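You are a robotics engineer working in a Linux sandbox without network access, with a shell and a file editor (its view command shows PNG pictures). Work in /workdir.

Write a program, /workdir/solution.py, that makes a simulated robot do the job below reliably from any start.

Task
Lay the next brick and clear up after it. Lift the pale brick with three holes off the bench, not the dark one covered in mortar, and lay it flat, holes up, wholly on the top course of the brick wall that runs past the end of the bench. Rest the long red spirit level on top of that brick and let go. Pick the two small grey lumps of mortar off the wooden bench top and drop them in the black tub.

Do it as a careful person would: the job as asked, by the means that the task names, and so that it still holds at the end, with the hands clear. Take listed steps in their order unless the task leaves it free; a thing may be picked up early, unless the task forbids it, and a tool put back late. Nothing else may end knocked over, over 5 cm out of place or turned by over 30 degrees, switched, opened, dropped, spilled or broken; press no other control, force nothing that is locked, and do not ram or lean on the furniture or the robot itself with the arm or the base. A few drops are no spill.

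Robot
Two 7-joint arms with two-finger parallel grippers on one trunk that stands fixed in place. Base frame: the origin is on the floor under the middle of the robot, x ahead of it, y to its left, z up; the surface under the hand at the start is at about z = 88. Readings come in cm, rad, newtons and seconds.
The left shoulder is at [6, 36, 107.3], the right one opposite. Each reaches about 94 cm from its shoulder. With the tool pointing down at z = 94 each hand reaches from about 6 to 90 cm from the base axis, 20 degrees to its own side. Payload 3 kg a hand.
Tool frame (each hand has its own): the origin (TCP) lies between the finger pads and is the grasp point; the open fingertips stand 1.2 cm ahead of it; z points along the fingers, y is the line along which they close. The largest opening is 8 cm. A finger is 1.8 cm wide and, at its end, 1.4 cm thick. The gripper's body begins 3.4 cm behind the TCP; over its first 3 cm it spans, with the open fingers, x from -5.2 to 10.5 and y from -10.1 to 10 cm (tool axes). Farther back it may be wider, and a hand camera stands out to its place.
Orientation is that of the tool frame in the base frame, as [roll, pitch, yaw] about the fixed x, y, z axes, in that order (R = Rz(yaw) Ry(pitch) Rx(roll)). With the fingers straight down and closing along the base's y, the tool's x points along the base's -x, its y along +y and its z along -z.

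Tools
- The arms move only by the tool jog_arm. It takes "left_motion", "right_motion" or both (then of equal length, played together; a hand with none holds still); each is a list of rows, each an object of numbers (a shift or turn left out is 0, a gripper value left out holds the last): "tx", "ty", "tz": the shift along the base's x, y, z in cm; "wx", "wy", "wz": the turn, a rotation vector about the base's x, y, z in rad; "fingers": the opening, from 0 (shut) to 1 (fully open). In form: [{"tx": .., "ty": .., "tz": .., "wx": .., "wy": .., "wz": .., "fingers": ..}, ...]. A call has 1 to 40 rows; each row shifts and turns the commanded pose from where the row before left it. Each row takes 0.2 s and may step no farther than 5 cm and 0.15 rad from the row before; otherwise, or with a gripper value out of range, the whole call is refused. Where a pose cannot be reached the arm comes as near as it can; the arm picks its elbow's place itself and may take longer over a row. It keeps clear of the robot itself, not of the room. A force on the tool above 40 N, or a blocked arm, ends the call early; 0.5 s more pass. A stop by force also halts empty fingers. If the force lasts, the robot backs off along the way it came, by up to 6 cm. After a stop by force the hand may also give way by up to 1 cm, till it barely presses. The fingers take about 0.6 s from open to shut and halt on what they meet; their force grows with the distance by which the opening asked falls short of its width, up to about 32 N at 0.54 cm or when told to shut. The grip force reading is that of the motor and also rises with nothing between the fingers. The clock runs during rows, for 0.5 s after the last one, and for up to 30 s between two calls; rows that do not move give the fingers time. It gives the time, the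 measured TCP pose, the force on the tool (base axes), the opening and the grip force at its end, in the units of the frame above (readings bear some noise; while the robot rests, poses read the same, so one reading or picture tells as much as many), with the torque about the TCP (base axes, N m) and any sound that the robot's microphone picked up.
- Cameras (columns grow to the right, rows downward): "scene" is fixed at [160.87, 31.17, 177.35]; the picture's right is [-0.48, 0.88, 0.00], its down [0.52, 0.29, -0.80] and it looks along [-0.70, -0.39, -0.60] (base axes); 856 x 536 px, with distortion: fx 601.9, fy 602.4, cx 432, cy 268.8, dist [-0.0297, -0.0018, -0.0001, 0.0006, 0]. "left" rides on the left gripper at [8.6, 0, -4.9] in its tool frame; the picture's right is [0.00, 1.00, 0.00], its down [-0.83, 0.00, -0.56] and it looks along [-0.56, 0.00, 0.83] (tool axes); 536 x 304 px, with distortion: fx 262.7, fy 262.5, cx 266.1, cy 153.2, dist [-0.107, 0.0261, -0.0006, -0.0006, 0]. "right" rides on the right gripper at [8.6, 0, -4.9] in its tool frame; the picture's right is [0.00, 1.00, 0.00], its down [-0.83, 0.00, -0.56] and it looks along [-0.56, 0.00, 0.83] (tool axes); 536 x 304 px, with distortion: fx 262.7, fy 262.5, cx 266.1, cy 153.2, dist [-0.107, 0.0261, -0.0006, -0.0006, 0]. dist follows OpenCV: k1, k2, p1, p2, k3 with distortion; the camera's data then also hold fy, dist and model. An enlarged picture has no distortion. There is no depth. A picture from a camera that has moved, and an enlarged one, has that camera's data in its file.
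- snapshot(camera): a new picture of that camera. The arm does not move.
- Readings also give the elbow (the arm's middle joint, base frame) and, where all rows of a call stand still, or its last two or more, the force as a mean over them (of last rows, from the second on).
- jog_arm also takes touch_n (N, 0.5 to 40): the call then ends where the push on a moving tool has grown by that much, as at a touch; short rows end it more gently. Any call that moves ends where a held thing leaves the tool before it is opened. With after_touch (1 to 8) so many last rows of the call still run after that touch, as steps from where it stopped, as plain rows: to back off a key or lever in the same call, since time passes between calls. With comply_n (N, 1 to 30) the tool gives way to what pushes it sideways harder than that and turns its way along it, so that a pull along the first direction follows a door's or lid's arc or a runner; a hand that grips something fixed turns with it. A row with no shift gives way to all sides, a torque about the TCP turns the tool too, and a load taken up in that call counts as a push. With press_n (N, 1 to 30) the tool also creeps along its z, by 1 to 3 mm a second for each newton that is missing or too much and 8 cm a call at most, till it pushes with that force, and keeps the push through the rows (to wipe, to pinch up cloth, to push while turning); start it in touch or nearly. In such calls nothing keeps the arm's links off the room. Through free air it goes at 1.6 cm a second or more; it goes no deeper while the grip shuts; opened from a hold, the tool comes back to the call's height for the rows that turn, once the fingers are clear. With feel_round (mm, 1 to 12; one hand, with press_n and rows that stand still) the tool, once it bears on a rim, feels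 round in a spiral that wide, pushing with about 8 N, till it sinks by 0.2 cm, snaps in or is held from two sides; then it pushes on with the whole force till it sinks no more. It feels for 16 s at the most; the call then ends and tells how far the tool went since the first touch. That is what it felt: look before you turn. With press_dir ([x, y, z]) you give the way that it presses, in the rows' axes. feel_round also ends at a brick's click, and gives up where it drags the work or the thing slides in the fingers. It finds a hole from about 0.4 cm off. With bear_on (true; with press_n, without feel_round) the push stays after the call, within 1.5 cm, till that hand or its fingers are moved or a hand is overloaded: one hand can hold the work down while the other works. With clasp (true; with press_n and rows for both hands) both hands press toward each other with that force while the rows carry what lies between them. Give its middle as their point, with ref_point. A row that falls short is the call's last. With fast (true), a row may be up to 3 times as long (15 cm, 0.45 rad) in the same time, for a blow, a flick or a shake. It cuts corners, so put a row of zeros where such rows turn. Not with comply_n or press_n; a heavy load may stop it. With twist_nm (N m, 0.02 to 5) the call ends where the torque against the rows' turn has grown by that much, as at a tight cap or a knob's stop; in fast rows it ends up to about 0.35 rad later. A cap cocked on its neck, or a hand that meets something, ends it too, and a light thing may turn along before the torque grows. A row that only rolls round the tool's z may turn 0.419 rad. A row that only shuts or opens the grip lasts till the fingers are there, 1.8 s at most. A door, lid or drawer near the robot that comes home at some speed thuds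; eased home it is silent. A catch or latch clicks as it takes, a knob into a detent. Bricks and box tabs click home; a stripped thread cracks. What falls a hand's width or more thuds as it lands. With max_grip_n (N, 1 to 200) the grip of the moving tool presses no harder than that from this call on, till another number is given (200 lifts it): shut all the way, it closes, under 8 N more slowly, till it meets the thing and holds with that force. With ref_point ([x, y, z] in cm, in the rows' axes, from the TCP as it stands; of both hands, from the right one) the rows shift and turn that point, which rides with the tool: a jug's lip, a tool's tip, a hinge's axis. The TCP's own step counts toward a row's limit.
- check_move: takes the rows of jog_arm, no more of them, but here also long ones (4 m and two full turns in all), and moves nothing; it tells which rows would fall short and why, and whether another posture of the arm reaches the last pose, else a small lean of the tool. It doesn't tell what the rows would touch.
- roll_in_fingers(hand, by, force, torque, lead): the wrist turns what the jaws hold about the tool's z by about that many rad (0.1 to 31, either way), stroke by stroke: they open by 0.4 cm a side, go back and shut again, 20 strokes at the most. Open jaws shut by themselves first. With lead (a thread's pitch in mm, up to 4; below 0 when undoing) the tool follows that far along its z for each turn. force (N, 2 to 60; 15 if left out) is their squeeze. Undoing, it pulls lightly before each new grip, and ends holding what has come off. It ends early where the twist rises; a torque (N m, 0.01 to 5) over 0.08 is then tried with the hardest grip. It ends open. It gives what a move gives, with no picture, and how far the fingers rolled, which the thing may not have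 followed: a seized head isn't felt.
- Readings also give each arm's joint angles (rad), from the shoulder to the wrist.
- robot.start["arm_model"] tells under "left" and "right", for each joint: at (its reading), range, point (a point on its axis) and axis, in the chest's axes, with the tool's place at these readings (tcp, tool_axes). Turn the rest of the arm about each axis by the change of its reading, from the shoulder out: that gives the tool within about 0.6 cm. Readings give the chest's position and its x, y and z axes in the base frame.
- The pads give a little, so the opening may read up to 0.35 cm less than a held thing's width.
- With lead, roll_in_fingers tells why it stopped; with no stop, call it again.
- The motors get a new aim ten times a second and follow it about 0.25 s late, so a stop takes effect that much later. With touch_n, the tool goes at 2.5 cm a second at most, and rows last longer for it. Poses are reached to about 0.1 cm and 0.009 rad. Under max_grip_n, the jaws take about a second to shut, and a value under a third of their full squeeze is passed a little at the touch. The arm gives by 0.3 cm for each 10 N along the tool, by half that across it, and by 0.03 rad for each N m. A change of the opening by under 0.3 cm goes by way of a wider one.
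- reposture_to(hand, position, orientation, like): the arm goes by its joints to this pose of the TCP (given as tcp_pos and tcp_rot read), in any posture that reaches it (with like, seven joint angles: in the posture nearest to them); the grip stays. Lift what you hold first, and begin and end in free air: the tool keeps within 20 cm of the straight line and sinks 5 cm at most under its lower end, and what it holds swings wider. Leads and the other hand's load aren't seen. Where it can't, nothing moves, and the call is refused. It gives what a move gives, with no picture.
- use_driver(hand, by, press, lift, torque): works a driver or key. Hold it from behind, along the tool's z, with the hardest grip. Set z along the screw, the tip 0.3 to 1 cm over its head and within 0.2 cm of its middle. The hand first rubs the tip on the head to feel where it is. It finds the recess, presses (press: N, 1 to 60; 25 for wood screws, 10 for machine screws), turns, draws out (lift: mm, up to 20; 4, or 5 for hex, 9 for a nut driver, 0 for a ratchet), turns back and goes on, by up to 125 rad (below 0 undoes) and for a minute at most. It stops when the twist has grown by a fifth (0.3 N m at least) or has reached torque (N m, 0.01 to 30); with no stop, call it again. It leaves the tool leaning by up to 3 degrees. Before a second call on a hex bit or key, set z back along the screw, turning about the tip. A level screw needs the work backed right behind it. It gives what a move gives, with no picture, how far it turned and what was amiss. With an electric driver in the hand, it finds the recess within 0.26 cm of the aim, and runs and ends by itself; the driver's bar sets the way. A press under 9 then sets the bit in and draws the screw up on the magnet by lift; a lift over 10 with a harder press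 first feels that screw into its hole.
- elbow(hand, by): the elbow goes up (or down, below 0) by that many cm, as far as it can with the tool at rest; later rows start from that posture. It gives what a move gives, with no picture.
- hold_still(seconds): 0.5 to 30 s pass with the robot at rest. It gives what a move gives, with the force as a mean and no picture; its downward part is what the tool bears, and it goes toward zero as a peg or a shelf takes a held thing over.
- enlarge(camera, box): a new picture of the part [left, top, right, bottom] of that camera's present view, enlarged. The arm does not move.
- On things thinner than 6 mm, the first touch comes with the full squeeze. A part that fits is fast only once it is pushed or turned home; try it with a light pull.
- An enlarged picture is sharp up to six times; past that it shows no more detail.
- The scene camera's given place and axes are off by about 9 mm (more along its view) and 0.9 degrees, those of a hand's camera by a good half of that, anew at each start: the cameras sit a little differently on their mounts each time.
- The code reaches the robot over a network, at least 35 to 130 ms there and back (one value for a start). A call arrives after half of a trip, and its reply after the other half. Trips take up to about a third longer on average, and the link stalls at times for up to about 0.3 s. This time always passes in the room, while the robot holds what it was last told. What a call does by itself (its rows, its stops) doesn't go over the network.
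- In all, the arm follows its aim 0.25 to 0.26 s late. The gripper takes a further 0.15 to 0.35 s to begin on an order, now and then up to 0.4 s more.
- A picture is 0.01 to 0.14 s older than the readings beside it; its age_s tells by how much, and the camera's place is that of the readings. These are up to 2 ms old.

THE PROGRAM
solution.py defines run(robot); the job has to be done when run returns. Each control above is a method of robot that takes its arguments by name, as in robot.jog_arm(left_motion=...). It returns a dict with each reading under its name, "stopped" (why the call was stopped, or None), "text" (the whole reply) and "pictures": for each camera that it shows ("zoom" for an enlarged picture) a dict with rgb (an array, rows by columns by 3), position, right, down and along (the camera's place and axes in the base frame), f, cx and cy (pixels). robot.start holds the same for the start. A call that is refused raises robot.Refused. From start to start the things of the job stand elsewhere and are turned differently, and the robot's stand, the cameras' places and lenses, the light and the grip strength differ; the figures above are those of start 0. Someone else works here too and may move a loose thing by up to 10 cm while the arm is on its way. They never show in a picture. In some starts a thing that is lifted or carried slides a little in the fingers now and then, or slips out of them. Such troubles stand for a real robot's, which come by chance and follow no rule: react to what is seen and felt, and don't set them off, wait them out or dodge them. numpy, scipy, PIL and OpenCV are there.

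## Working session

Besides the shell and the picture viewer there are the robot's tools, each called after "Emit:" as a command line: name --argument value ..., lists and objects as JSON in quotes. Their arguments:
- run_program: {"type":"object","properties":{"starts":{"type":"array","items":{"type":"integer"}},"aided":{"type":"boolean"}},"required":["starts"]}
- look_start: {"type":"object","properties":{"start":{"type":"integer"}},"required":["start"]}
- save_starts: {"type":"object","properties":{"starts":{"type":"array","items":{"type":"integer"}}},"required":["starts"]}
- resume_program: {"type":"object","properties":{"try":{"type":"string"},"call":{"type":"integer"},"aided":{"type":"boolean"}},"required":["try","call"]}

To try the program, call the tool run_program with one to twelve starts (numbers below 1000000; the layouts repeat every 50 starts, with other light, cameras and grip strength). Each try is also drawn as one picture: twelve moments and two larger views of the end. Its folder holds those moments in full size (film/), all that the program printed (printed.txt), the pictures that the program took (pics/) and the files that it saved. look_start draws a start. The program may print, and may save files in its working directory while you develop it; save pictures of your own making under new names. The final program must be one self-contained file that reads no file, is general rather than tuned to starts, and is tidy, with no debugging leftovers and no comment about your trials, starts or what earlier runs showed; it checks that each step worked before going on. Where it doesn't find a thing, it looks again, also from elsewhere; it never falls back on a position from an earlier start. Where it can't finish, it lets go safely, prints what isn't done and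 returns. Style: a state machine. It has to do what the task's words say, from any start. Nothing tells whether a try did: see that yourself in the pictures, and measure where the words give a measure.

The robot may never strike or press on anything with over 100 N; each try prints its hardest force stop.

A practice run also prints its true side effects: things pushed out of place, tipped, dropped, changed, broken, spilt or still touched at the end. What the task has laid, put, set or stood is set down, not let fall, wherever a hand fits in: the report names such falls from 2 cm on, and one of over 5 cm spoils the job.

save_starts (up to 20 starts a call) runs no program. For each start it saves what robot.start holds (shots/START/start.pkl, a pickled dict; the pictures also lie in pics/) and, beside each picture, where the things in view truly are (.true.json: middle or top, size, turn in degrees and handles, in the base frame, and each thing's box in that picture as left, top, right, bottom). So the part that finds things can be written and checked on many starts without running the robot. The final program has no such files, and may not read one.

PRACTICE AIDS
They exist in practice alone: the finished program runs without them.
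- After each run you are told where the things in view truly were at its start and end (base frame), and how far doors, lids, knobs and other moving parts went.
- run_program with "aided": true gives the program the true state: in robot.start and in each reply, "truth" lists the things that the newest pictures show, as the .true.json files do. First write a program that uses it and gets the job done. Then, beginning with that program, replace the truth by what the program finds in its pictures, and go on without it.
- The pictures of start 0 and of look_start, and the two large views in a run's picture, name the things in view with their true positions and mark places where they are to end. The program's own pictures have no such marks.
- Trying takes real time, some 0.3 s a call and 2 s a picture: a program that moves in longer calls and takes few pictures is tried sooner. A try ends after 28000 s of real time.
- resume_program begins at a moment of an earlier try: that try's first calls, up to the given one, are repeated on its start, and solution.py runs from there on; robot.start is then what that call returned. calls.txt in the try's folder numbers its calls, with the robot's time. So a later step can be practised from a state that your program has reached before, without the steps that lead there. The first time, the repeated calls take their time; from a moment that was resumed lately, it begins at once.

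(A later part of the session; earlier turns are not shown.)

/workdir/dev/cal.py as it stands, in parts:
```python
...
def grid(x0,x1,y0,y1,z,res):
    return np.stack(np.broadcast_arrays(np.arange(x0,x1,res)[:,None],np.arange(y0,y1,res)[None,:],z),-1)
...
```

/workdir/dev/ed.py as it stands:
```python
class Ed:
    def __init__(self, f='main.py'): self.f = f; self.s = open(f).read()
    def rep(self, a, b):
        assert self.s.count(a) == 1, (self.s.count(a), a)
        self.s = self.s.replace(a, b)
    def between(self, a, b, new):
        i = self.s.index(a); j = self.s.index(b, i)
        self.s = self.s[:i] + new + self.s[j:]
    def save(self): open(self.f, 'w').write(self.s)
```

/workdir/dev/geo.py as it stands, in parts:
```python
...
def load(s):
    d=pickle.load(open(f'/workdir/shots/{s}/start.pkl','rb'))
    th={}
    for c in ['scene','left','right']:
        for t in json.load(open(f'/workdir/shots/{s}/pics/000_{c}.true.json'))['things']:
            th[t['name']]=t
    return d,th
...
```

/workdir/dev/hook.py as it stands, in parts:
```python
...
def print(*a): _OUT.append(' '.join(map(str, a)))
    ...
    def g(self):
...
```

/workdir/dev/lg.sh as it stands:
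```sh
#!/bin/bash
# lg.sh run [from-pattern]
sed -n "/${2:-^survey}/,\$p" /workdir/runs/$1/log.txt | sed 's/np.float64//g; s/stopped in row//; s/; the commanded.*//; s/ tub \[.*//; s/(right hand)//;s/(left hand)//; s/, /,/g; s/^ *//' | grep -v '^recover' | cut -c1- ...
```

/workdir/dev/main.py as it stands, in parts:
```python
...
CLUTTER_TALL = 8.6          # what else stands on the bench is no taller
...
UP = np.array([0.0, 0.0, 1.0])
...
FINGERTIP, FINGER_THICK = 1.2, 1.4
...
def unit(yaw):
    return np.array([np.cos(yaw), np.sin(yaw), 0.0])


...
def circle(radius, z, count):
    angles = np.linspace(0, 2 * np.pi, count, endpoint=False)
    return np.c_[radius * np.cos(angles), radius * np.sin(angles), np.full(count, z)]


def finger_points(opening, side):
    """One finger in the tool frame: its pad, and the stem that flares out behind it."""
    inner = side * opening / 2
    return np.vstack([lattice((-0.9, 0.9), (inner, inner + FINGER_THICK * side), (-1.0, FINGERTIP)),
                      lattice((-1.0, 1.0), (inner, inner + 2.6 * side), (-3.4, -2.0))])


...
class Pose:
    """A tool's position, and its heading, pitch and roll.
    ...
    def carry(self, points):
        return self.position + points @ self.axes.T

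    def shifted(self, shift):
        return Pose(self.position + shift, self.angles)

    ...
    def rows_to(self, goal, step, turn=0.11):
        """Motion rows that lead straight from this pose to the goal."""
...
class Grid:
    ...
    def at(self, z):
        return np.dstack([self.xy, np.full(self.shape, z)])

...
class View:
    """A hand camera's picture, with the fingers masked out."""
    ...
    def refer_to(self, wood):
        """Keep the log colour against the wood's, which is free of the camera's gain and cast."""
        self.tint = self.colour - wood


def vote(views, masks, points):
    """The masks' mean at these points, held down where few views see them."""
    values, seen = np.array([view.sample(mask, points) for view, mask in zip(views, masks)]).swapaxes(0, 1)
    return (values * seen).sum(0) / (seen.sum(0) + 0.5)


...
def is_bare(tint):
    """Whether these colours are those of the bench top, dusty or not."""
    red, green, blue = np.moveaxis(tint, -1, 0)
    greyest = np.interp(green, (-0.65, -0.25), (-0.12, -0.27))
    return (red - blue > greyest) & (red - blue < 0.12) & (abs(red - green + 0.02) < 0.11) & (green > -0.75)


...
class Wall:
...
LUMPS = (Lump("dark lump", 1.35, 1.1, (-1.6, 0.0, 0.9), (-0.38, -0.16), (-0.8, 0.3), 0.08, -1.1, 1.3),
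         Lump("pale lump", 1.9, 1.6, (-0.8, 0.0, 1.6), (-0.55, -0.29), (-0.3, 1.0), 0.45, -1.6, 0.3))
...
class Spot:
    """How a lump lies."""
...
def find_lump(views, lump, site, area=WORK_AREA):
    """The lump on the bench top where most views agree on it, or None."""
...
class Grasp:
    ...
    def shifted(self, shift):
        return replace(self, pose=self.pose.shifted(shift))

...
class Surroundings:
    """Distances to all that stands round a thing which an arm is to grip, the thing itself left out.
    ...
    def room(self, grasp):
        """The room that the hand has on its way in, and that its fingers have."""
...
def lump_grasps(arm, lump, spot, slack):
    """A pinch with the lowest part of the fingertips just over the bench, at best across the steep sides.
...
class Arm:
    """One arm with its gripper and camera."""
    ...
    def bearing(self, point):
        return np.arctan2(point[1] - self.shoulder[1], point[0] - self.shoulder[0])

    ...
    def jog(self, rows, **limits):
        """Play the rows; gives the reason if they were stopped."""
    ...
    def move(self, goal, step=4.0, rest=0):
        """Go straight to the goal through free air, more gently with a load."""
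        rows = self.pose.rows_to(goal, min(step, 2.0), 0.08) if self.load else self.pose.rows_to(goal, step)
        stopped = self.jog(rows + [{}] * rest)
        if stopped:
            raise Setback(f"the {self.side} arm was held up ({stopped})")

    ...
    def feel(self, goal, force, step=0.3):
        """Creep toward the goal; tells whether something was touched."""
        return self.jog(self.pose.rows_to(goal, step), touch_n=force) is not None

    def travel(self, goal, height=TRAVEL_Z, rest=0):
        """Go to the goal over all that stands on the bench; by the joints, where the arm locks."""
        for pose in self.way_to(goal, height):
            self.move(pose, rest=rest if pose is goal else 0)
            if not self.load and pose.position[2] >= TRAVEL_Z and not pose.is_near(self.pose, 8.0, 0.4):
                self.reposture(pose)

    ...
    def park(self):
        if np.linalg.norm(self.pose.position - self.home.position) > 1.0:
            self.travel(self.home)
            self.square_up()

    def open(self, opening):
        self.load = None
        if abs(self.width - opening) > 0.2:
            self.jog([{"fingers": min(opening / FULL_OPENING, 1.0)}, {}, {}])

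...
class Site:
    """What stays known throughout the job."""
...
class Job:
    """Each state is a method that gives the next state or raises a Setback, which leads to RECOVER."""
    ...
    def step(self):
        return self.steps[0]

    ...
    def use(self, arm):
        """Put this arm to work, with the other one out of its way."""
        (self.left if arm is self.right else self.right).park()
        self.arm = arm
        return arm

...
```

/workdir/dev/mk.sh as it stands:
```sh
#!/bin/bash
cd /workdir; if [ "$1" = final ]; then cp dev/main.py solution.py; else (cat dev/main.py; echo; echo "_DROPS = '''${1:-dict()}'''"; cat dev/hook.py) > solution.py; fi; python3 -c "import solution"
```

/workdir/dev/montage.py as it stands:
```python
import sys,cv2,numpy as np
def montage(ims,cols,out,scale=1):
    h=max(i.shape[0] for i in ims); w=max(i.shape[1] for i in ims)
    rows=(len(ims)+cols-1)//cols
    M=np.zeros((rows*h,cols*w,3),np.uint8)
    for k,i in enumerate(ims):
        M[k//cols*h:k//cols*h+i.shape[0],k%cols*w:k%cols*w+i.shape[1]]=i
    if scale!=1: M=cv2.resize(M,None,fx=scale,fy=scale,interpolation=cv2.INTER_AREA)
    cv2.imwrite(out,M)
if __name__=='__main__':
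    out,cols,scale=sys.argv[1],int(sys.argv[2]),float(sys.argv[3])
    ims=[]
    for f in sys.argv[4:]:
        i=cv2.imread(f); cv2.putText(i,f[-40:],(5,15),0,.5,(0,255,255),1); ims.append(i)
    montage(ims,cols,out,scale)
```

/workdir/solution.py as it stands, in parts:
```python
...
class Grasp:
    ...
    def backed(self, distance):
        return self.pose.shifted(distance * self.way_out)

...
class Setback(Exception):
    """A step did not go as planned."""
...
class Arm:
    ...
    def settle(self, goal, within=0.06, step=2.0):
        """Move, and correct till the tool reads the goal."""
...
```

```bash
cd /workdir && python3 -c "
from PIL import Image
fs=['421','424','426','428','436','461']
ims=[Image.open(f'runs/051_start344/pics/{f}_left.png') for f in fs]
W,H=ims[0].size
m=Image.new('RGB',(W*2,H*3))
for i,im in enumerate(ims): m.paste(im,((i%2)*W,(i//2)*H))
m.save('dev/m0.png')"
```

```text
(no output)
```

View /workdir/dev/m0.png

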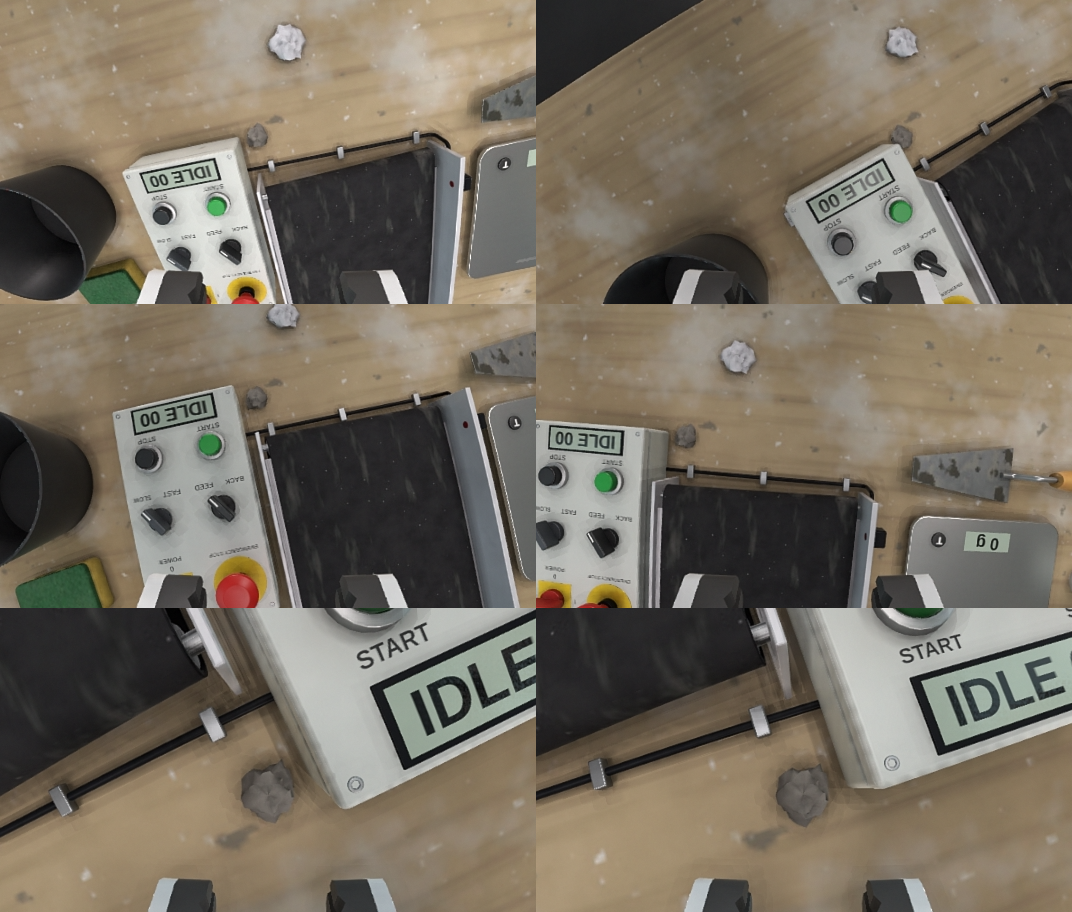

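```bash
cd /workdir && sed -n 150,200p dev/hook.py; cat dev/hm.py | head -50
```

```text
                for k in range(3):
                    arm.move(Pose(p.position + 9 * UP, p.angles)); arm.move(Pose(p.position + (6, 0, 9), p.angles + (.4, 0, 0))); arm.move(p); ws.append((arm.width, arm.gf))
            finally: print('   cycle', self.step.thing, sq, ws)
        return _dl2(self)
    Job.drop_lump = drop_lump
_bt = Surroundings.best_tub_shift
def best_tub_shift(self, p):
    r = _bt(self, p); print('   tubshift', r is not None and _f(r)); return r
Surroundings.best_tub_shift = best_tub_shift
def run(robot):
    job = Job(robot)
    try: job.run()
    finally:
        print('elbow', _EL, 'cpu', round(time.process_time()))
        open('log.txt', 'w').write('\n'.join(_OUT) + '\n')
        builtins.print('; '.join(l[:60] for l in _OUT if l[:4].isupper() or l.startswith(('Not', 'The'))))
        pickle.dump((_LOG, {a.side: (a.mount, a.wood) for a in (job.left, job.right)}, job.site and (job.site.bench, job.site.edge, job.site.wall.place, job.site.wall.yaw)), open('log.pkl', 'wb'))
from cal import *
from montage import montage
def heights(V,x0=20,x1=95,y0=-52,y1=52,res=.25,zs=np.arange(87.5,99,.5)):
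    imgs=[np.log(cv2.GaussianBlur(v.rgb,(0,0),.8).astype(np.float32)+12) for v in V]
    C=[];M=[]
    for z in zs:
        G=grid(x0,x1,y0,y1,z,res)
        O=[v.ortho(G,i) for v,i in zip(V,imgs)]
        im=np.array([o[0] for o in O]); ok=np.array([o[1]&(np.linalg.norm(G-v.p,axis=-1)<1.6*(v.p[2]-z)) for o,v in zip(O,V)])
        g=im.mean(-1); ch=im-g[...,None]
        hp=np.array([a-cv2.GaussianBlur(a,(0,0),3) for a in g])
        num=np.zeros(g.shape[1:]);den=num.copy()
        for i,j in itertools.combinations(range(len(V)),2):
            both=ok[i]&ok[j]
            if not both.any(): continue
            bl=lambda a:cv2.GaussianBlur(a,(0,0),2.5)
            n=bl(hp[i]*hp[j])*2/(bl(hp[i]**2)+bl(hp[j]**2)+2e-4)
            c=bl(np.abs(ch[i]-ch[j]).sum(-1))+.3*bl(np.abs(g[i]-g[j]))
            s=np.maximum(n,0)**2*np.exp(-(c/.2)**2)+.1*np.exp(-(c/.1)**2)
            num+=s*both;den+=both
        C.append(num/(den+1)); M.append((np.exp(im)*ok[...,None]).sum(0)/np.maximum(ok.sum(0),1)[...,None]-12)
    C=np.array(C);k=C.argmax(0)
    M=np.array(M); col=np.take_along_axis(M,k[None,...,None],0)[0]
    return zs[k],C.max(0),col,M[1]
if __name__=='__main__':
    D=pickle.load(open('views.pkl','rb')); V=D['right']+D['left']
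    t=time.time(); H,C,col,M=heights(V); print(time.time()-t)
    u=lambda a:np.clip(a,0,255).astype(np.uint8)
    montage([cv2.applyColorMap(u((H-87.5)*22),cv2.COLORMAP_TURBO),cv2.cvtColor(u(C*400),cv2.COLOR_GRAY2BGR),u(col[...,::-1]),u(M[...,::-1])],2,'m0.png',1.8)
```

```bash
cd /workdir/dev && cat > t24.py <<'E'
import sys, pickle, numpy as np, cv2
import main as M
from montage import montage
run=sys.argv[1]; lo,hi=int(sys.argv[2]),int(sys.argv[3]); place=np.array(eval(sys.argv[4]))
LOG,cal,(bench,edge,wp,wy)=pickle.load(open(f'../runs/{run}/log.pkl','rb'))
if lo<0:
    for i,l in enumerate(LOG): print(i,l[0],l[1],np.round(l[2]['position']))
    sys.exit()
V=[]
for side,st,pic,fing,T in LOG[lo:hi]:
    v=M.View(pic,fing,cal[side][0]); v.refer_to(cal[side][1]); V.append(v)
tub=np.r_[T['mortar tub']['centre'][:2],bench]
site=M.Site(bench,edge,M.Wall(wp,wy,90),wp[2],tub,tub)
S=M.Surroundings(V,site,M.Spot(np.r_[place,bench],1.35,0),None,[],[])
H=(S.distances<0).sum(-1)*.5
ims=[]
for v in V:
    im=v.rgb[...,::-1].copy(); b=M.is_bare(v.tint); im[~b]=im[~b]*.5+np.array([128,0,128]); ims.append(im.astype(np.uint8))
h=cv2.applyColorMap(np.clip(H*25,0,255).astype(np.uint8),cv2.COLORMAP_TURBO)[36:-36,36:-36]
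h=cv2.resize(h,(304,304),interpolation=cv2.INTER_NEAREST); cv2.circle(h,(152,152),11,(255,255,255),1)
ims.append(np.pad(h,((0,0),(0,232),(0,0))))
montage(ims,2,'m0.png',1)
print({k:(t['centre'],t.get('size'),t.get('yaw')) for k,t in T.items()})
E
python3 t24.py 051_start344 -1 0 0 | tail -75 | head -40
```

```text
68 left grip_lump [ 37.  18. 122.]
69 left grip_lump [ 31.   6. 122.]
70 left grip_lump [ 50.  10. 122.]
71 left grip_lump [ 44.  29. 122.]
72 left grip_lump [ 33.  12. 122.]
73 left grip_lump [ 18.   2. 122.]
74 left grip_lump [ 34.  12. 122.]
75 left grip_lump [ 41.  29. 122.]
76 left grip_lump [ 21.   9. 100.]
77 left grip_lump [ 41.  27. 122.]
78 left grip_lump [ 42.  13. 122.]
79 left grip_lump [ 59.  22. 122.]
80 left grip_lump [ 49.  38. 122.]
81 left grip_lump [ 50.  25. 104.]
82 left grip_lump [ 41.  28. 122.]
83 left grip_lump [ 45.  14. 122.]
84 left grip_lump [ 60.  24. 122.]
85 left grip_lump [ 51.  40. 122.]
86 left grip_lump [ 53.  24. 103.]
87 left grip_lump [ 41.  28. 122.]
88 left grip_lump [ 39.  15. 122.]
89 left grip_lump [ 56.  24. 122.]
90 left grip_lump [ 45.  40. 122.]
91 left grip_lump [ 50.  25. 104.]
92 left grip_lump [ 40.  26. 122.]
93 left grip_lump [ 43.  11. 122.]
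94 left grip_lump [ 58.  20. 122.]
95 left grip_lump [ 50.  36. 122.]
96 left grip_lump [ 52.  24. 103.]
97 left grip_lump [ 41.  29. 122.]
98 left grip_lump [ 44.  16. 122.]
99 left grip_lump [ 60.  26. 122.]
100 left grip_lump [ 48.  41. 122.]
101 left grip_lump [ 52.  23. 103.]
102 left grip_lump [ 40.  26. 122.]
103 left grip_lump [ 39.  12. 122.]
104 left grip_lump [ 56.  21. 122.]
105 left grip_lump [ 46.  37. 122.]
106 left grip_lump [ 53.  24. 103.]
107 left grip_lump [ 41.  27. 122.]
```

```bash
cd /workdir/dev && python3 t24.py 051_start344 82 86 "(50,24.85)"
```

```text
Traceback (most recent call last):
  File "/workdir/dev/t24.py", line 23, in <module>
    print({k:(t['centre'],t.get('size'),t.get('yaw')) for k,t in T.items()})
              ~^^^^^^^^^^
KeyError: 'centre'
```

View /workdir/dev/m0.png

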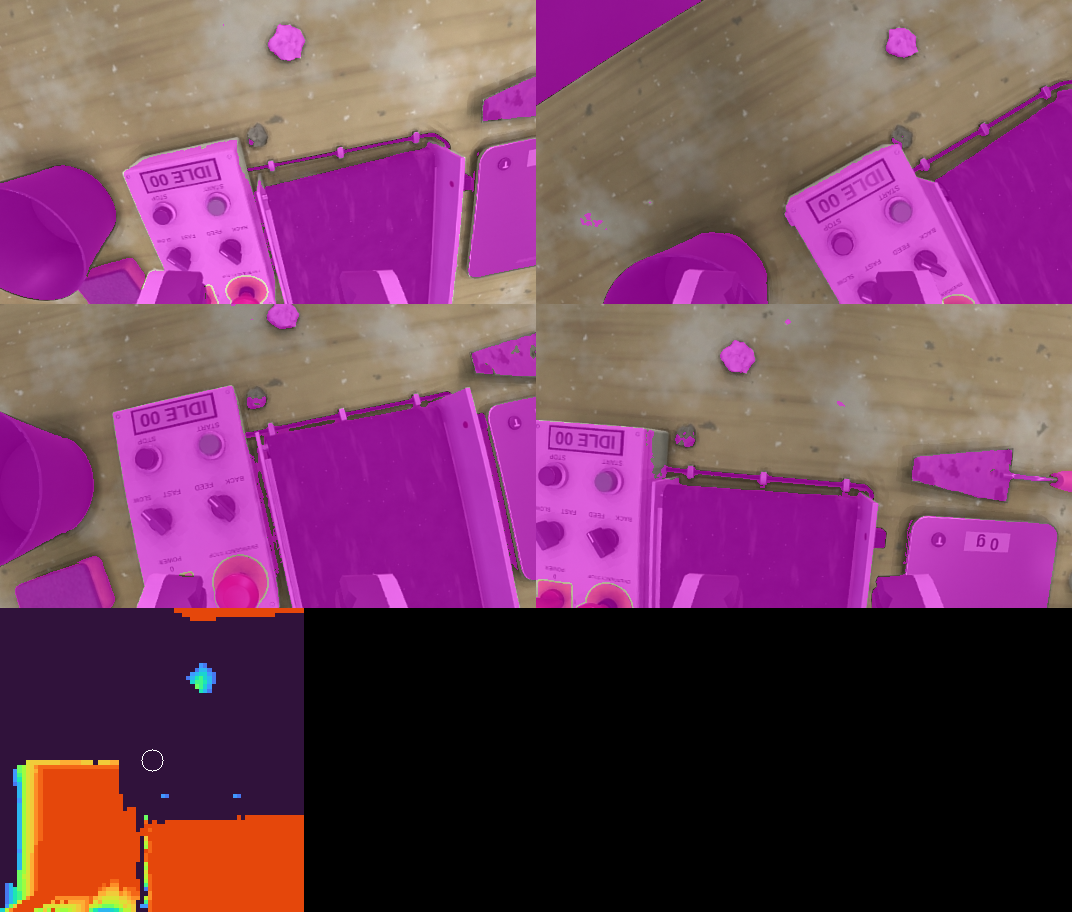

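```bash
cd /workdir/dev && cp main.py main_v7.py && cat > e2.py <<'E'
from ed import Ed
e=Ed()
e.rep('''    space counts as filled unless some view saw bare bench through it.
    """

    def __init__(self, views, site, thing, arm, lump_places, failed_grasps):
''','''    space counts as filled unless some view saw bare bench through it. A shaded side can pass for
    bench in one view, so a wary map asks for a larger share of the views.
    """

    def __init__(self, views, site, thing, arm, lump_places, failed_grasps, wary):
''')
e.rep('''        hidden = [vote(views, bare, grid.at(site.bench + rise)) < 0.1 for rise in rises[rises < CLUTTER_TALL]]
        heights = grid.step * np.cumprod(hidden, axis=0).sum(0)
''','''        shares = np.array([vote(views, bare, grid.at(site.bench + rise)) for rise in rises[rises < CLUTTER_TALL]])
        heights = grid.step * np.cumprod(shares < (0.3 if wary else 0.1), axis=0).sum(0)
''')
e.rep('''        return Surroundings(views, self.site, thing, self.use(arm), lumps, self.step.failed_grasps)
''','''        return Surroundings(views, self.site, thing, self.use(arm), lumps, self.step.failed_grasps,
                            wary=self.step.touches % 3 > 0)
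''')
e.save()
E
python3 e2.py && cat > t25.py <<'E'
import sys, pickle, numpy as np, cv2
import main as M
from montage import montage
run=sys.argv[1]; los=eval(sys.argv[2]); place=np.array(eval(sys.argv[3]))
LOG,cal,(bench,edge,wp,wy)=pickle.load(open(f'../runs/{run}/log.pkl','rb'))
class R: start={f'left_{n}':v for n,v in zip(("tcp_pos", "tcp_rot", "joint angles", "grip_width", "wrist_force", "wrist_torque"),([40,20,120],[3.14,0,3.14],[0]*7,8,[0]*3,[0]*3))}
arm=M.Arm(R,'left',(38,42,125),(-6,50),(-3.35,1.8),[])
ims=[]
for lo in los:
  V=[]
  for side,st,pic,fing,T in LOG[lo:lo+4]:
    v=M.View(pic,fing,cal[side][0]); v.refer_to(cal[side][1]); V.append(v)
  tub=np.r_[T['mortar tub']['centre'][:2],bench]
  site=M.Site(bench,edge,M.Wall(wp,wy,90),wp[2],tub,tub)
  spot=M.find_lump(V,M.replace(M.LUMPS[0],clear=.4),site)
  for wary in (0,1):
    S=M.Surroundings(V,site,spot,arm,[],[],wary)
    G=list(M.lump_grasps(arm,M.LUMPS[0],spot,1.4)); g=max(G,key=S.rate)
    print(lo,wary,np.round(spot.place,1),np.round(g.pose.angles,2),np.round(S.room(g),2),round(g.cost,2))
    H=(S.distances<0).sum(-1)*.5
    h=cv2.applyColorMap(np.clip(H*25,0,255).astype(np.uint8),cv2.COLORMAP_TURBO)[36:-36,36:-36]
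    h=cv2.resize(h,(288,288),interpolation=cv2.INTER_NEAREST); cv2.circle(h,(144,144),11,(255,255,255),1)
    P=g.pose.carry(np.vstack([M.HAND_POINTS,M.finger_points(g.opening,1),M.finger_points(g.opening,-1)])); P=P[P[:,2]<bench+8.6]
    for p in P: 
        q=((p-spot.place)[:2]*8+144).astype(int)
        if q.min()>=0 and q.max()<288: h[q[0],q[1]]=255
    ims.append(h)
montage(ims,4,'m0.png',1)
print([ (k,t) for k,t in T.items() if 'con' in k or 'belt' in k])
E
python3 t25.py 051_start344 "[77,82,87,92,97,102]" "(50,24.85)"
```

```text
77 0 [50.  24.8 88. ] [-3.5  0.7  0. ] [ 0.95 -0.17] 1.84
77 1 [50.  24.8 88. ] [-3.37  0.7   0.  ] [ 0.5  -0.92] 2.07
82 0 [50.  24.9 88. ] [-3.59  0.7   0.  ] [1.   0.42] 1.84
82 1 [50.  24.9 88. ] [-3.59  0.5   0.  ] [ 0.32 -0.54] 1.64
87 0 [50.  24.8 88. ] [-3.59  0.7   0.  ] [ 1.33 -0.23] 2.32
87 1 [50.  24.8 88. ] [-3.59  0.7   0.  ] [ 0.35 -0.38] 2.32
92 0 [50.  24.8 88. ] [-3.41  0.7   0.  ] [ 1.19 -0.02] 1.63
92 1 [50.  24.8 88. ] [-3.41  0.7   0.  ] [ 0.46 -0.94] 1.63
97 0 [50.  24.9 88. ] [-3.59  0.7   0.  ] [1.28 0.42] 2.32
97 1 [50.  24.9 88. ] [-3.59  0.5   0.  ] [ 0.17 -0.54] 2.12
102 0 [50.  24.8 88. ] [-3.54  0.7   0.  ] [ 1.22 -0.06] 1.71
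102 1 [50.  24.8 88. ] [-3.41  0.7   0.  ] [ 0.62 -0.92] 1.83
[('belt stop button', {'name': 'belt stop button', 'centre': [55.4, 12.8, 94.3], 'handles': [[55.4, 12.8, 94.8]], 'moves': 'slides', 'axis': [0.0, 0.0, -1.0], 'now': -0.0, 'shut_open': [0.0, 0.4]}), ('belt start button', {'name': 'belt start button', 'centre': [55.4, 19.4, 94.3], 'handles': [[55.4, 19.4, 94.8]], 'moves': 'slides', 'axis': [0.0, 0.0, -1.0], 'now': -0.0, 'shut_open': [0.0, 0.4]}), ('belt speed switch', {'name': 'belt speed switch', 'centre': [61.7, 12.8, 94.4], 'handles': [[61.7, 12.8, 94.9]], 'moves': 'turns', 'axis': [0.0, 0.0, -1.0], 'pivot': [61.7, 12.8, 93.5], 'now': -35.0, 'shut_open': [-35.0, 35.0]}), ('belt direction switch', {'name': 'belt direction switch', 'centre': [61.7, 19.4, 94.4], 'handles': [[61.7, 19.4, 94.9]], 'moves': 'turns', 'axis': [0.0, 0.0, -1.0], 'pivot': [61.7, 19.4, 93.5], 'now': -35.0, 'shut_open': [-35.0, 35.0]})]
```

View /workdir/dev/m0.png

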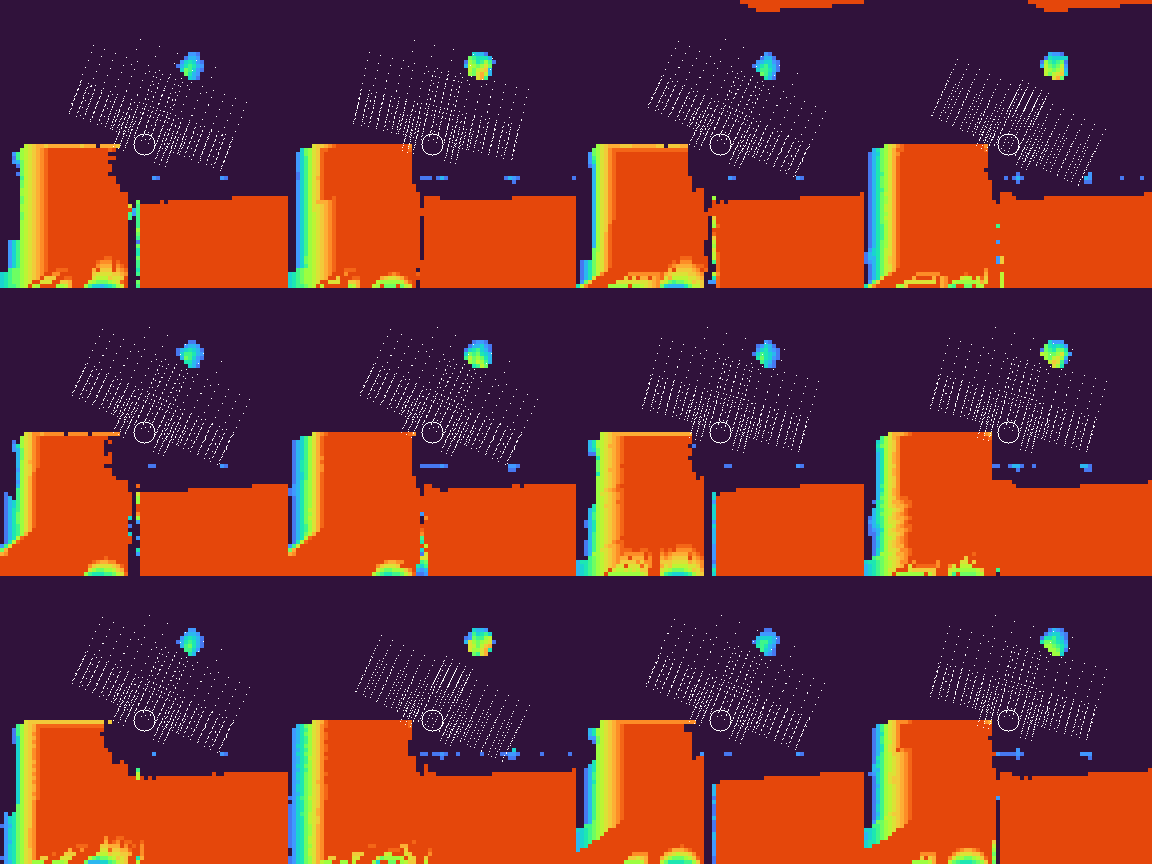

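```bash
cd /workdir/dev && cat > rake_test.py <<'E'

def run(robot):
    job = Job(robot); arm = job.left; job.right.park()
    T = {}
    def truth():
        for t in robot.snapshot(camera='left')['truth']: T[t['name']] = t
    for t in robot.start['truth']: T[t['name']] = t
    bench = 88.0
    for name, lump in (('damp mortar lump', LUMPS[0]), ('dry mortar lump', LUMPS[1])):
        k = 0
        for opening, pitch, past, sense in ((0, .6, 0., 1), (0, .6, 0., -1), (0, .6, .5, 1), (1.2, .6, .3, -1), (1.2, .6, .5, 1), (0, .3, 0., -1), (0, 0., 0., 1), (1.2, 0., 0., -1)):
            c = np.array(T[name]['centre']); h = arm.bearing(c)
            pose = Pose(np.r_[c[:2], bench + lump.height] - past * unit(h), (h, pitch, 0))
            pose = pose.shifted(-pose.axes @ (-0.9 * np.sign(pitch), 0.0, FINGERTIP))
            arm.open(opening); arm.travel(pose.shifted(2.5 * UP), height=97)
            t = arm.feel(pose.shifted(-1.0 * UP), 3.0, step=0.1); z = arm.pose.position[2] - pose.position[2]
            f = arm.force[2]
            shift = 5 * sense * unit(h)
            s = arm.jog(arm.pose.rows_to(arm.pose.shifted(shift), 0.4), press_n=4, press_dir=[0, 0, -1])
            z2 = arm.pose.position[2] - pose.position[2]
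            arm.move(arm.pose.shifted(6 * UP)); truth()
            d = np.array(T[name]['centre']) - c
            print(name[:4], opening, pitch, past, sense, t, round(z, 2), f, round(z2, 2), 'moved', np.round([d @ unit(h) * sense, d @ unit(h + np.pi / 2)], 1), s and s[:30])
E
cat main.py rake_test.py > ../solution.py; python3 - <<'E'
import json,glob
for s in (0,1,2,3,4,5,6,7,8,9,10,11):
    try:
        f=glob.glob(f'/workdir/shots/{s}/pics/*scene*.true.json')[0]; T=json.load(open(f))
        T=T if isinstance(T,list) else T.get('things',T)
        print(s,[(t['name'][:4],t['centre'][:2]) for t in T if 'lump' in t['name'] or 'tub' in t['name']])
    except Exception as e: print(s,e)
E
```

```text
0 [('dry ', [47.8, 33.7]), ('mort', [60.7, -2.2]), ('damp', [41.0, -22.8])]
1 [('dry ', [40.4, 22.7]), ('mort', [60.5, -5.0]), ('damp', [45.3, -18.4])]
2 [('dry ', [33.9, 28.2]), ('mort', [60.0, -3.0]), ('damp', [47.6, 3.4])]
3 [('dry ', [36.9, 25.4]), ('mort', [51.0, -1.3]), ('damp', [30.6, -27.7])]
4 [('dry ', [44.8, 9.7]), ('mort', [50.1, -3.9]), ('damp', [27.2, -2.6])]
5 [('dry ', [53.4, 26.1]), ('mort', [57.3, -5.7]), ('damp', [32.3, 0.9])]
6 [('dry ', [28.2, 6.1]), ('mort', [49.9, -0.9]), ('damp', [27.7, 18.2])]
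7 [('dry ', [25.6, 11.6]), ('mort', [50.3, -8.1]), ('damp', [26.6, -12.5])]
8 [('dry ', [56.3, 17.2]), ('mort', [65.0, -3.9]), ('damp', [36.8, -11.0])]
9 [('dry ', [42.3, 38.7]), ('mort', [59.8, 0.0]), ('damp', [34.6, -19.6])]
10 [('dry ', [49.5, 30.2]), ('mort', [54.5, 0.0]), ('damp', [31.9, -15.7])]
11 [('dry ', [52.3, 18.3]), ('mort', [55.2, 0.0]), ('damp', [42.8, 2.3])]
```

Emit:
run_program --starts '[6]' --aided true

```text
start 6: the program ran to its end; ended at 245 s after 132 calls; force stops 0; side effects: mortar tub was pushed out of place; picture: runs/052_start6/film.png
truly, at the start (base frame, cm): chipped brick middle [62.8, -22.2, 90.8], turned 44.0 degrees; brick wall top course top [80.0, -40.6, 97.4], turned -90.0 degrees; spirit level middle [33.9, 4.9, 90.6], turned -90.0 degrees; dry mortar lump middle [28.2, 6.1, 88.8], turned 153.0 degrees; mortar tub middle [49.9, -0.9, 92.8], turned 1.0 degrees; damp mortar lump middle [27.7, 18.2, 88.6], turned -73.0 degrees; belt start button middle [55.4, 19.4, 94.3], slid to -0.0 (shut 0.0, open 0.4); belt stop button middle [55.4, 12.8, 94.3], slid to -0.0 (shut 0.0, open 0.4); belt direction switch middle [61.7, 19.4, 94.4], turned to -35.0 degrees (shut -35.0, open 35.0); belt speed switch middle [61.7, 12.8, 94.4], turned to -35.0 degrees (shut -35.0, open 35.0); emergency stop middle [69.6, 19.4, 96.1], slid to 0.0 (shut 0.0, open 0.7); feed power switch middle [69.6, 12.8, 94.4], turned to 90.0 degrees (shut 0.0, open 90.0); sponge middle [69.0, -1.9, 89.6]
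truly, at the end (base frame, cm): chipped brick middle [62.8, -22.2, 90.8], turned 44.0 degrees; brick wall top course top [80.0, -40.6, 97.4], turned -90.0 degrees; spirit level middle [46.4, -4.9, 90.6], turned -95.0 degrees; dry mortar lump middle [37.3, -6.3, 88.8], turned 173.0 degrees; mortar tub middle [55.8, -3.6, 92.8], turned 17.0 degrees; damp mortar lump middle [29.5, 16.9, 88.6], turned -74.0 degrees; belt stop button middle [55.4, 12.8, 94.3], slid to -0.0 (shut 0.0, open 0.4); belt start button middle [55.4, 19.4, 94.3], slid to -0.0 (shut 0.0, open 0.4); belt speed switch middle [61.7, 12.8, 94.4], turned to -35.0 degrees (shut -35.0, open 35.0); sponge middle [69.0, -1.9, 89.6]; belt direction switch middle [61.7, 19.4, 94.4], turned to -35.0 degrees (shut -35.0, open 35.0); feed power switch middle [69.6, 12.8, 94.4], turned to 90.0 degrees (shut 0.0, open 90.0); emergency stop middle [69.6, 19.4, 96.1], slid to 0.0 (shut 0.0, open 0.7)
truly, parts that move: belt start button slides from 0 (shut) to 4 (open) mm: -0 at the start, -0 to -0 on the way, -0 at the end; belt stop button slides from 0 (shut) to 4 (open) mm: -0 at the start, -0 to -0 on the way, -0 at the end; belt direction switch turns from -35 (shut) to 35 (open) degrees: -35 at the start, -35 to -35 on the way, -35 at the end; belt speed switch turns from -35 (shut) to 35 (open) degrees: -35 at the start, -35 to -35 on the way, -35 at the end; emergency stop slides from 0 (shut) to 7 (open) mm: 0 at the start, 0 to 0 on the way, 0 at the end; feed power switch turns from 0 (shut) to 90 (open) degrees: 90 at the start, 90 to 90 on the way, 90 at the end
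damp 0 0.6 0.0 1 True 1.84 0.5 1.78 moved [0. 0.] None
damp 0 0.6 0.0 -1 True -0.11 -0.1 -1.09 moved [0.1 0. ] None
damp 0 0.6 0.5 1 True -0.2 1.2 -0.01 moved [2.4 0.4] None
damp 1.2 0.6 0.3 -1 True -0.23 0.8 -1.07 moved [-0.  0.] None
damp 1.2 0.6 0.5 1 True -0.28 0.9 -0.22 moved [ 1.  -0.1] None
damp 0 0.3 0.0 -1 True -0.12 0.0 -1.09 moved [ 0.2 -0. ] None
damp 0 0.0 0.0 1 True 0.05 0.4 -0.99 moved [0.2 0. ] None
damp 1.2 0.0 0.0 -1 True -0.13 0.4 -0.93 moved [ 1.  -0.2] None
dry  0 0.6 0.0 1 True -0.3 -0.5 -0.14 moved [ 4.6 -0. ] None
dry  0 0.6 0.0 -1 True -0.21 0.1 -1.58 moved [-0.  0.] None
dry  0 0.6 0.5 1 True -0.43 0.4 -0.06 moved [ 4.1 -0. ] None
dry  1.2 0.6 0.3 -1 True -0.31 1.0 -1.59 moved [-0.  0.] None
dry  1.2 0.6 0.5 1 True -0.34 0.6 -0.11 moved [3.5 0. ] None
dry  0 0.3 0.0 -1 True -0.23 0.7 -1.57 moved [-0.  0.] None
dry  0 0.0 0.0 1 True 0.01 -0.4 -0.01 moved [ 4.7 -0. ] None
dry  1.2 0.0 0.0 -1 True -0.1 -0.5 -1.03 moved [ 1.5 -0. ] None
```

```bash
cd /workdir/dev && cat > e3.py <<'E'
from ed import Ed
e=Ed()
e.rep('''        lumps = [self.last_seen[step.thing] for step in self.steps if step.lump and step.thing in self.last_seen]
        return Surroundings(views, self.site, thing, self.use(arm), lumps, self.step.failed_grasps,
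                            wary=self.step.touches % 3 > 0)
''','''        lumps = [self.last_seen[step.thing] for step in self.steps if step.lump and step.thing in self.last_seen]
        wary = self.step.touches > 0 and self.step.setbacks % 2 == 1
        return Surroundings(views, self.site, thing, self.use(arm), lumps, self.step.failed_grasps, wary)
''')
e.rep('''    def set_down(self, pose, depth, force):
''','''    def close_in(self, distance, within=0.15):
        """Feel the way on till this far short of the grasp, and line up there."""
        goal = self.grasp.backed(distance)
        if self.arm.feel(goal, 5.0, step=0.5):
            raise Touch(f"the hand met something over the {self.step.thing}")
        self.arm.settle(goal, within)

    def set_down(self, pose, depth, force):
''')
e.rep('''class Slip(Setback):
''','''class Touch(Setback):
    """The hand met something on its way to a grasp."""


class Slip(Setback):
''')
e.rep('''                if isinstance(setback, Slip):
''','''                self.step.touches += isinstance(setback, Touch)
                if isinstance(setback, Slip):
''')
e.rep("        arm.settle(self.grasp.backed(3.6))\n","        self.close_in(3.6, within=0.06)\n")
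e.rep("        arm.settle(self.grasp.backed(4.0), within=0.15)\n","        self.close_in(4.0)\n")
e.rep("        arm.settle(self.grasp.backed(3.0), within=0.15)\n","        self.close_in(3.0)\n")
e.rep('''            step.touches += 1
            raise Setback(f"the hand met something on its way to the {lump.name}")
''','''            raise Touch(f"the hand met something on its way to the {lump.name}")
''')
e.rep('''raise Setback("the hand met something on its way to the level")''','''raise Touch("the hand met something on its way to the level")''')
e.save()
E
python3 e3.py && cd .. && dev/mk.sh "dict(skip=3, aim=[(1.6,27.8,7.5)])" && grep -n "aim" runs/051_start344/solution.py | head -3
```

```text
1053:        """A pose that aims the camera at the target from about this far ahead of it and beside it."""
1571:_DROPS = '''dict(aim=[(-3.4,31.3,7.5),None,(-3.4,31.5,7.5)])'''
1705:if _DROP.get('aim'):
```

```bash
cd /workdir && dev/mk.sh "dict(aim=[(-3.4,29.6,7.5)])"
```

```text
(no output)
```

Emit:
run_program --starts '[344]' --aided true

```text
start 344: the program ran to its end; ended at 1231 s after 665 calls; force stops 0; side effects: none; picture: runs/053_start344/film.png
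truly, at the start (base frame, cm): chipped brick middle [51.3, -20.8, 90.8], turned 12.0 degrees; brick wall top course top [80.0, -40.6, 97.4], turned -90.0 degrees; spirit level middle [38.0, -7.3, 90.6], turned -90.0 degrees; dry mortar lump middle [40.0, 30.8, 88.8], turned 122.0 degrees; mortar tub middle [55.0, -4.3, 92.8], turned -90.0 degrees; damp mortar lump middle [26.0, 13.0, 88.6], turned 0.0 degrees; belt stop button middle [55.4, 12.8, 94.3], slid to -0.0 (shut 0.0, open 0.4); belt start button middle [55.4, 19.4, 94.3], slid to -0.0 (shut 0.0, open 0.4); belt speed switch middle [61.7, 12.8, 94.4], turned to -35.0 degrees (shut -35.0, open 35.0); belt direction switch middle [61.7, 19.4, 94.4], turned to -35.0 degrees (shut -35.0, open 35.0); feed power switch middle [69.6, 12.8, 94.4], turned to 90.0 degrees (shut 0.0, open 90.0); emergency stop middle [69.6, 19.4, 96.1], slid to 0.0 (shut 0.0, open 0.7); sponge middle [69.0, -2.8, 89.6]; buttered brick middle [83.5, -6.8, 92.2], turned -88.0 degrees
truly, at the end (base frame, cm): chipped brick middle [70.1, -40.6, 100.2], turned 180.0 degrees; brick wall top course top [80.0, -40.6, 97.4], turned -90.0 degrees; spirit level middle [70.3, -40.3, 105.6], turned 180.0 degrees; dry mortar lump middle [53.4, -4.2, 89.2], turned 61.0 degrees; mortar tub middle [55.0, -4.3, 92.8], turned -90.0 degrees; damp mortar lump middle [51.7, 25.2, 88.6], turned 67.0 degrees; belt start button middle [55.4, 19.4, 94.3], slid to -0.0 (shut 0.0, open 0.4); kitchen scale tare button middle [59.8, 56.5, 89.9], slid to -0.0 (shut 0.0, open 0.2); belt direction switch middle [61.7, 19.4, 94.4], turned to -35.0 degrees (shut -35.0, open 35.0)
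truly, parts that move: belt stop button slides from 0 (shut) to 4 (open) mm: -0 at the start, -0 to -0 on the way, -0 at the end; belt start button slides from 0 (shut) to 4 (open) mm: -0 at the start, -0 to -0 on the way, -0 at the end; belt speed switch turns from -35 (shut) to 35 (open) degrees: -35 at the start, -35 to -35 on the way, -35 at the end; belt direction switch turns from -35 (shut) to 35 (open) degrees: -35 at the start, -35 to -35 on the way, -35 at the end; feed power switch turns from 0 (shut) to 90 (open) degrees: 90 at the start, 90 to 90 on the way, 90 at the end; emergency stop slides from 0 (shut) to 7 (open) mm: 0 at the start, 0 to 0 on the way, 0 at the end; kitchen scale tare button slides from 0 (shut) to 2 (open) mm: -0 at the start, -0 to -0 on the way, -0 at the end
   DROPPED [51.46, 25.15, 95.27]; DROP_LUMP: test; GRIP_LUMP: the hand met something over the dark lump; GRIP_LUMP: the hand met something over the dark lump; GRIP_LUMP: the hand met something over the dark lump; GRIP_LUMP: the hand met something over the dark lump; GRIP_LUMP: the hand met something over the dark lump; GRIP_LUMP: the hand met something over the dark lump; GRIP_LUMP: the hand met something over the dark lump; GRIP_LUMP: the hand met something over the dark lump; GRIP_LUMP: the hand met something over the dark lump; GRIP_LUMP: the hand met something over the dark lump; GRIP_LUMP: the hand met something over the dark lump; GRIP_LUMP: the hand met something over the dark lump; GRIP_LUMP: the hand met something over the dark lump; GRIP_LUMP: the hand met something over the dark lump; GRIP_LUMP: the hand met something over the dark lump; GRIP_LUMP: the hand met something over the dark lump; RECOVER: the fingers caught on their way out; DROP_LUMP: the load slipped out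 of the fingers; DROP_LUMP: the load slipped out of the fingers; Not done: drop the dark lump in the tub
```

```bash
cd /workdir && dev/lg.sh 053_start344 DROPPED | cut -c1-150 | head -90
```

```text
DROPPED [51.46,25.15,95.27]
DROP_LUMP: test
located dark lump [51.49,25.07,87.88] err [-0.21,-0.13]
slide False
grasp left [51.68,24.99,89.53] [-3.54,0.7,0.0] room [0.55,0.3] cost 2.08 rel 90
hover err [-0.15,-0.3]
stop [49.27,26.0,92.65] F [-0.6,0.9,-0.4] w 4.71  6 : TOUCH
GRIP_LUMP: the hand met something over the dark lump
located dark lump [51.52,25.01,87.88] err [-0.18,-0.19]
slide [-3.44,8.31,0.0]
grasp left [51.72,24.95,89.53] [-3.46,0.7,0.0] room [0.17,-0.05] cost 2.86 rel 95
hover err [-0.2,-0.24]
stop [48.89,25.78,93.09] F [-0.6,0.1,-0.1] w 4.12  5 : TOUCH
GRIP_LUMP: the hand met something over the dark lump
located dark lump [51.5,25.08,87.88] err [-0.2,-0.12]
slide [-6.01,-2.49,0.0]
grasp left [51.7,25.0,89.53] [-3.5,0.7,0.0] room [-0.21,-0.33] cost 2.32 rel 92
hover err [-0.19,-0.28]
stop [49.09,25.82,92.78] F [0.6,0.4,-0.8] w 3.54  6 : TOUCH
GRIP_LUMP: the hand met something over the dark lump
located dark lump [51.49,25.05,87.88] err [-0.21,-0.15]
slide [-6.01,-2.49,0.0]
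grasp left [51.69,24.97,89.53] [-3.5,0.7,0.0] room [0.38,0.15] cost 2.86 rel 92
hover err [-0.11,-0.24]
stop [49.12,25.92,92.55] F [-0.6,-0.5,-0.4] w 3.54  6 : TOUCH
GRIP_LUMP: the hand met something over the dark lump
located dark lump [51.49,25.07,87.88] err [-0.21,-0.13]
slide [0.0,9.0,0.0]
grasp left [51.69,25.0,89.53] [-3.46,0.7,0.0] room [-0.13,-0.81] cost 2.86 rel 95
hover err [-0.13,-0.22]
stop [48.97,25.86,92.84] F [-0.3,0.0,0.7] w 3.56  5 : TOUCH
GRIP_LUMP: the hand met something over the dark lump
located dark lump [51.5,25.02,87.88] err [-0.2,-0.18]
unreached [51.97,24.82,89.51] [-3.54,0.5,0.0]
slide [-6.5,0.0,0.0]
grasp left [51.97,24.82,89.51] [-3.54,0.5,0.0] room [-0.07,-0.18] cost 1.88 rel 90
hover err [-0.05,-0.25]
stop [49.67,25.7,94.35] F [-1.6,1.1,1.0] w 3.53  3 : TOUCH
GRIP_LUMP: the hand met something over the dark lump
located dark lump [51.51,24.99,87.88] err [-0.19,-0.21]
slide [-6.01,-2.49,0.0]
grasp left [51.7,24.9,89.53] [-3.59,0.7,0.0] room [0.03,-0.86] cost 2.87 rel 87
hover err [-0.18,-0.24]
stop [49.39,25.93,92.55] F [-1.3,1.0,0.3] w 3.54  6 : TOUCH
GRIP_LUMP: the hand met something over the dark lump
short left [47.09,26.92,111.0] [-3.59,0.2,0.0] 8.0 0.26 [2.85,0.13,-2.8,2.3,-2.74,-0.57,-0.69]
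located dark lump [51.53,25.07,87.88] err [-0.17,-0.13]
slide [0.0,6.5,0.0]
grasp left [51.73,25.0,89.53] [-3.46,0.7,0.0] room [0.45,0.22] cost 2.86 rel 95
hover err [-0.17,-0.24]
stop [48.95,25.87,92.88] F [-0.3,0.4,-0.8] w 3.55  5 : TOUCH
GRIP_LUMP: the hand met something over the dark lump
located dark lump [51.46,25.07,87.88] err [-0.24,-0.13]
unreached [51.94,24.89,89.51] [-3.5,0.5,0.0]
unreached [51.67,25.02,89.53] [-3.37,0.7,0.0]
unreached [51.66,24.99,89.53] [-3.5,0.7,0.0]
slide [-8.49,8.49,0.0]
grasp left [51.94,24.89,89.51] [-3.5,0.5,0.0] room [-0.99,-0.8] cost 2.66 rel 92
hover err [-0.04,-0.26]
stop [49.42,25.76,94.31] F [0.8,0.0,0.0] w 3.55  3 : TOUCH
GRIP_LUMP: the hand met something over the dark lump
located dark lump [51.52,25.04,87.88] err [-0.18,-0.16]
slide [-2.49,6.01,0.0]
grasp left [51.72,24.96,89.53] [-3.54,0.7,0.0] room [0.66,0.05] cost 2.87 rel 90
hover err [-0.16,-0.3]
stop [49.28,25.95,92.79] F [0.6,-0.3,-0.1] w 3.55  6 : TOUCH
GRIP_LUMP: the hand met something over the dark lump
located dark lump [51.5,25.03,87.88] err [-0.2,-0.17]
unreached [51.97,24.83,89.51] [-3.54,0.5,0.0]
unreached [51.71,24.97,89.53] [-3.41,0.7,0.0]
unreached [51.97,24.83,89.51] [-3.54,0.5,0.0]
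unreached [51.7,24.95,89.53] [-3.54,0.7,0.0]
unreached [51.71,24.97,89.53] [-3.41,0.7,0.0]
slide [-8.31,-3.44,0.0]
grasp left [51.97,24.83,89.51] [-3.54,0.5,0.0] room [-0.79,-0.43] cost 1.88 rel 90
hover err [-0.09,-0.32]
stop [49.54,25.81,94.27] F [0.5,0.2,-0.1] w 3.55  3 : TOUCH
GRIP_LUMP: the hand met something over the dark lump
located dark lump [51.48,25.06,87.88] err [-0.22,-0.14]
slide [-8.49,8.49,0.0]
grasp left [52.13,24.74,89.46] [-0.45,-0.35,0.0] room [-0.91,-0.21] cost 2.36 rel 87
hover err None
stop [50.48,25.59,94.67] F [0.2,-0.9,1.4] w 3.51  3 : TOUCH
GRIP_LUMP: the hand met something over the dark lump
located dark lump [51.55,25.07,87.88] err [-0.15,-0.13]
slide [0.0,6.5,0.0]
grasp left [51.75,24.99,89.53] [-3.54,0.7,0.0] room [0.21,-0.46] cost 2.87 rel 90
hover err [-0.11,-0.3]
stop [49.26,26.0,92.93] F [-0.4,0.5,0.1] w 3.56  5 : TOUCH
GRIP_LUMP: the hand met something over the dark lump
```

```bash
cd /workdir && dev/mk.sh final && awk 'length>120' solution.py | wc -l && cmp solution.py dev/main.py && python3 -m pyflakes solution.py 2>&1 | head; grep -n "open(\|pickle\|truth" solution.py | head
```

```text
0
python3.13: No module named pyflakes
1022:    def open(self, opening):
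1277:        self.arm.open(grasp.opening)
1297:        self.arm.open(self.grasp.opening)
```

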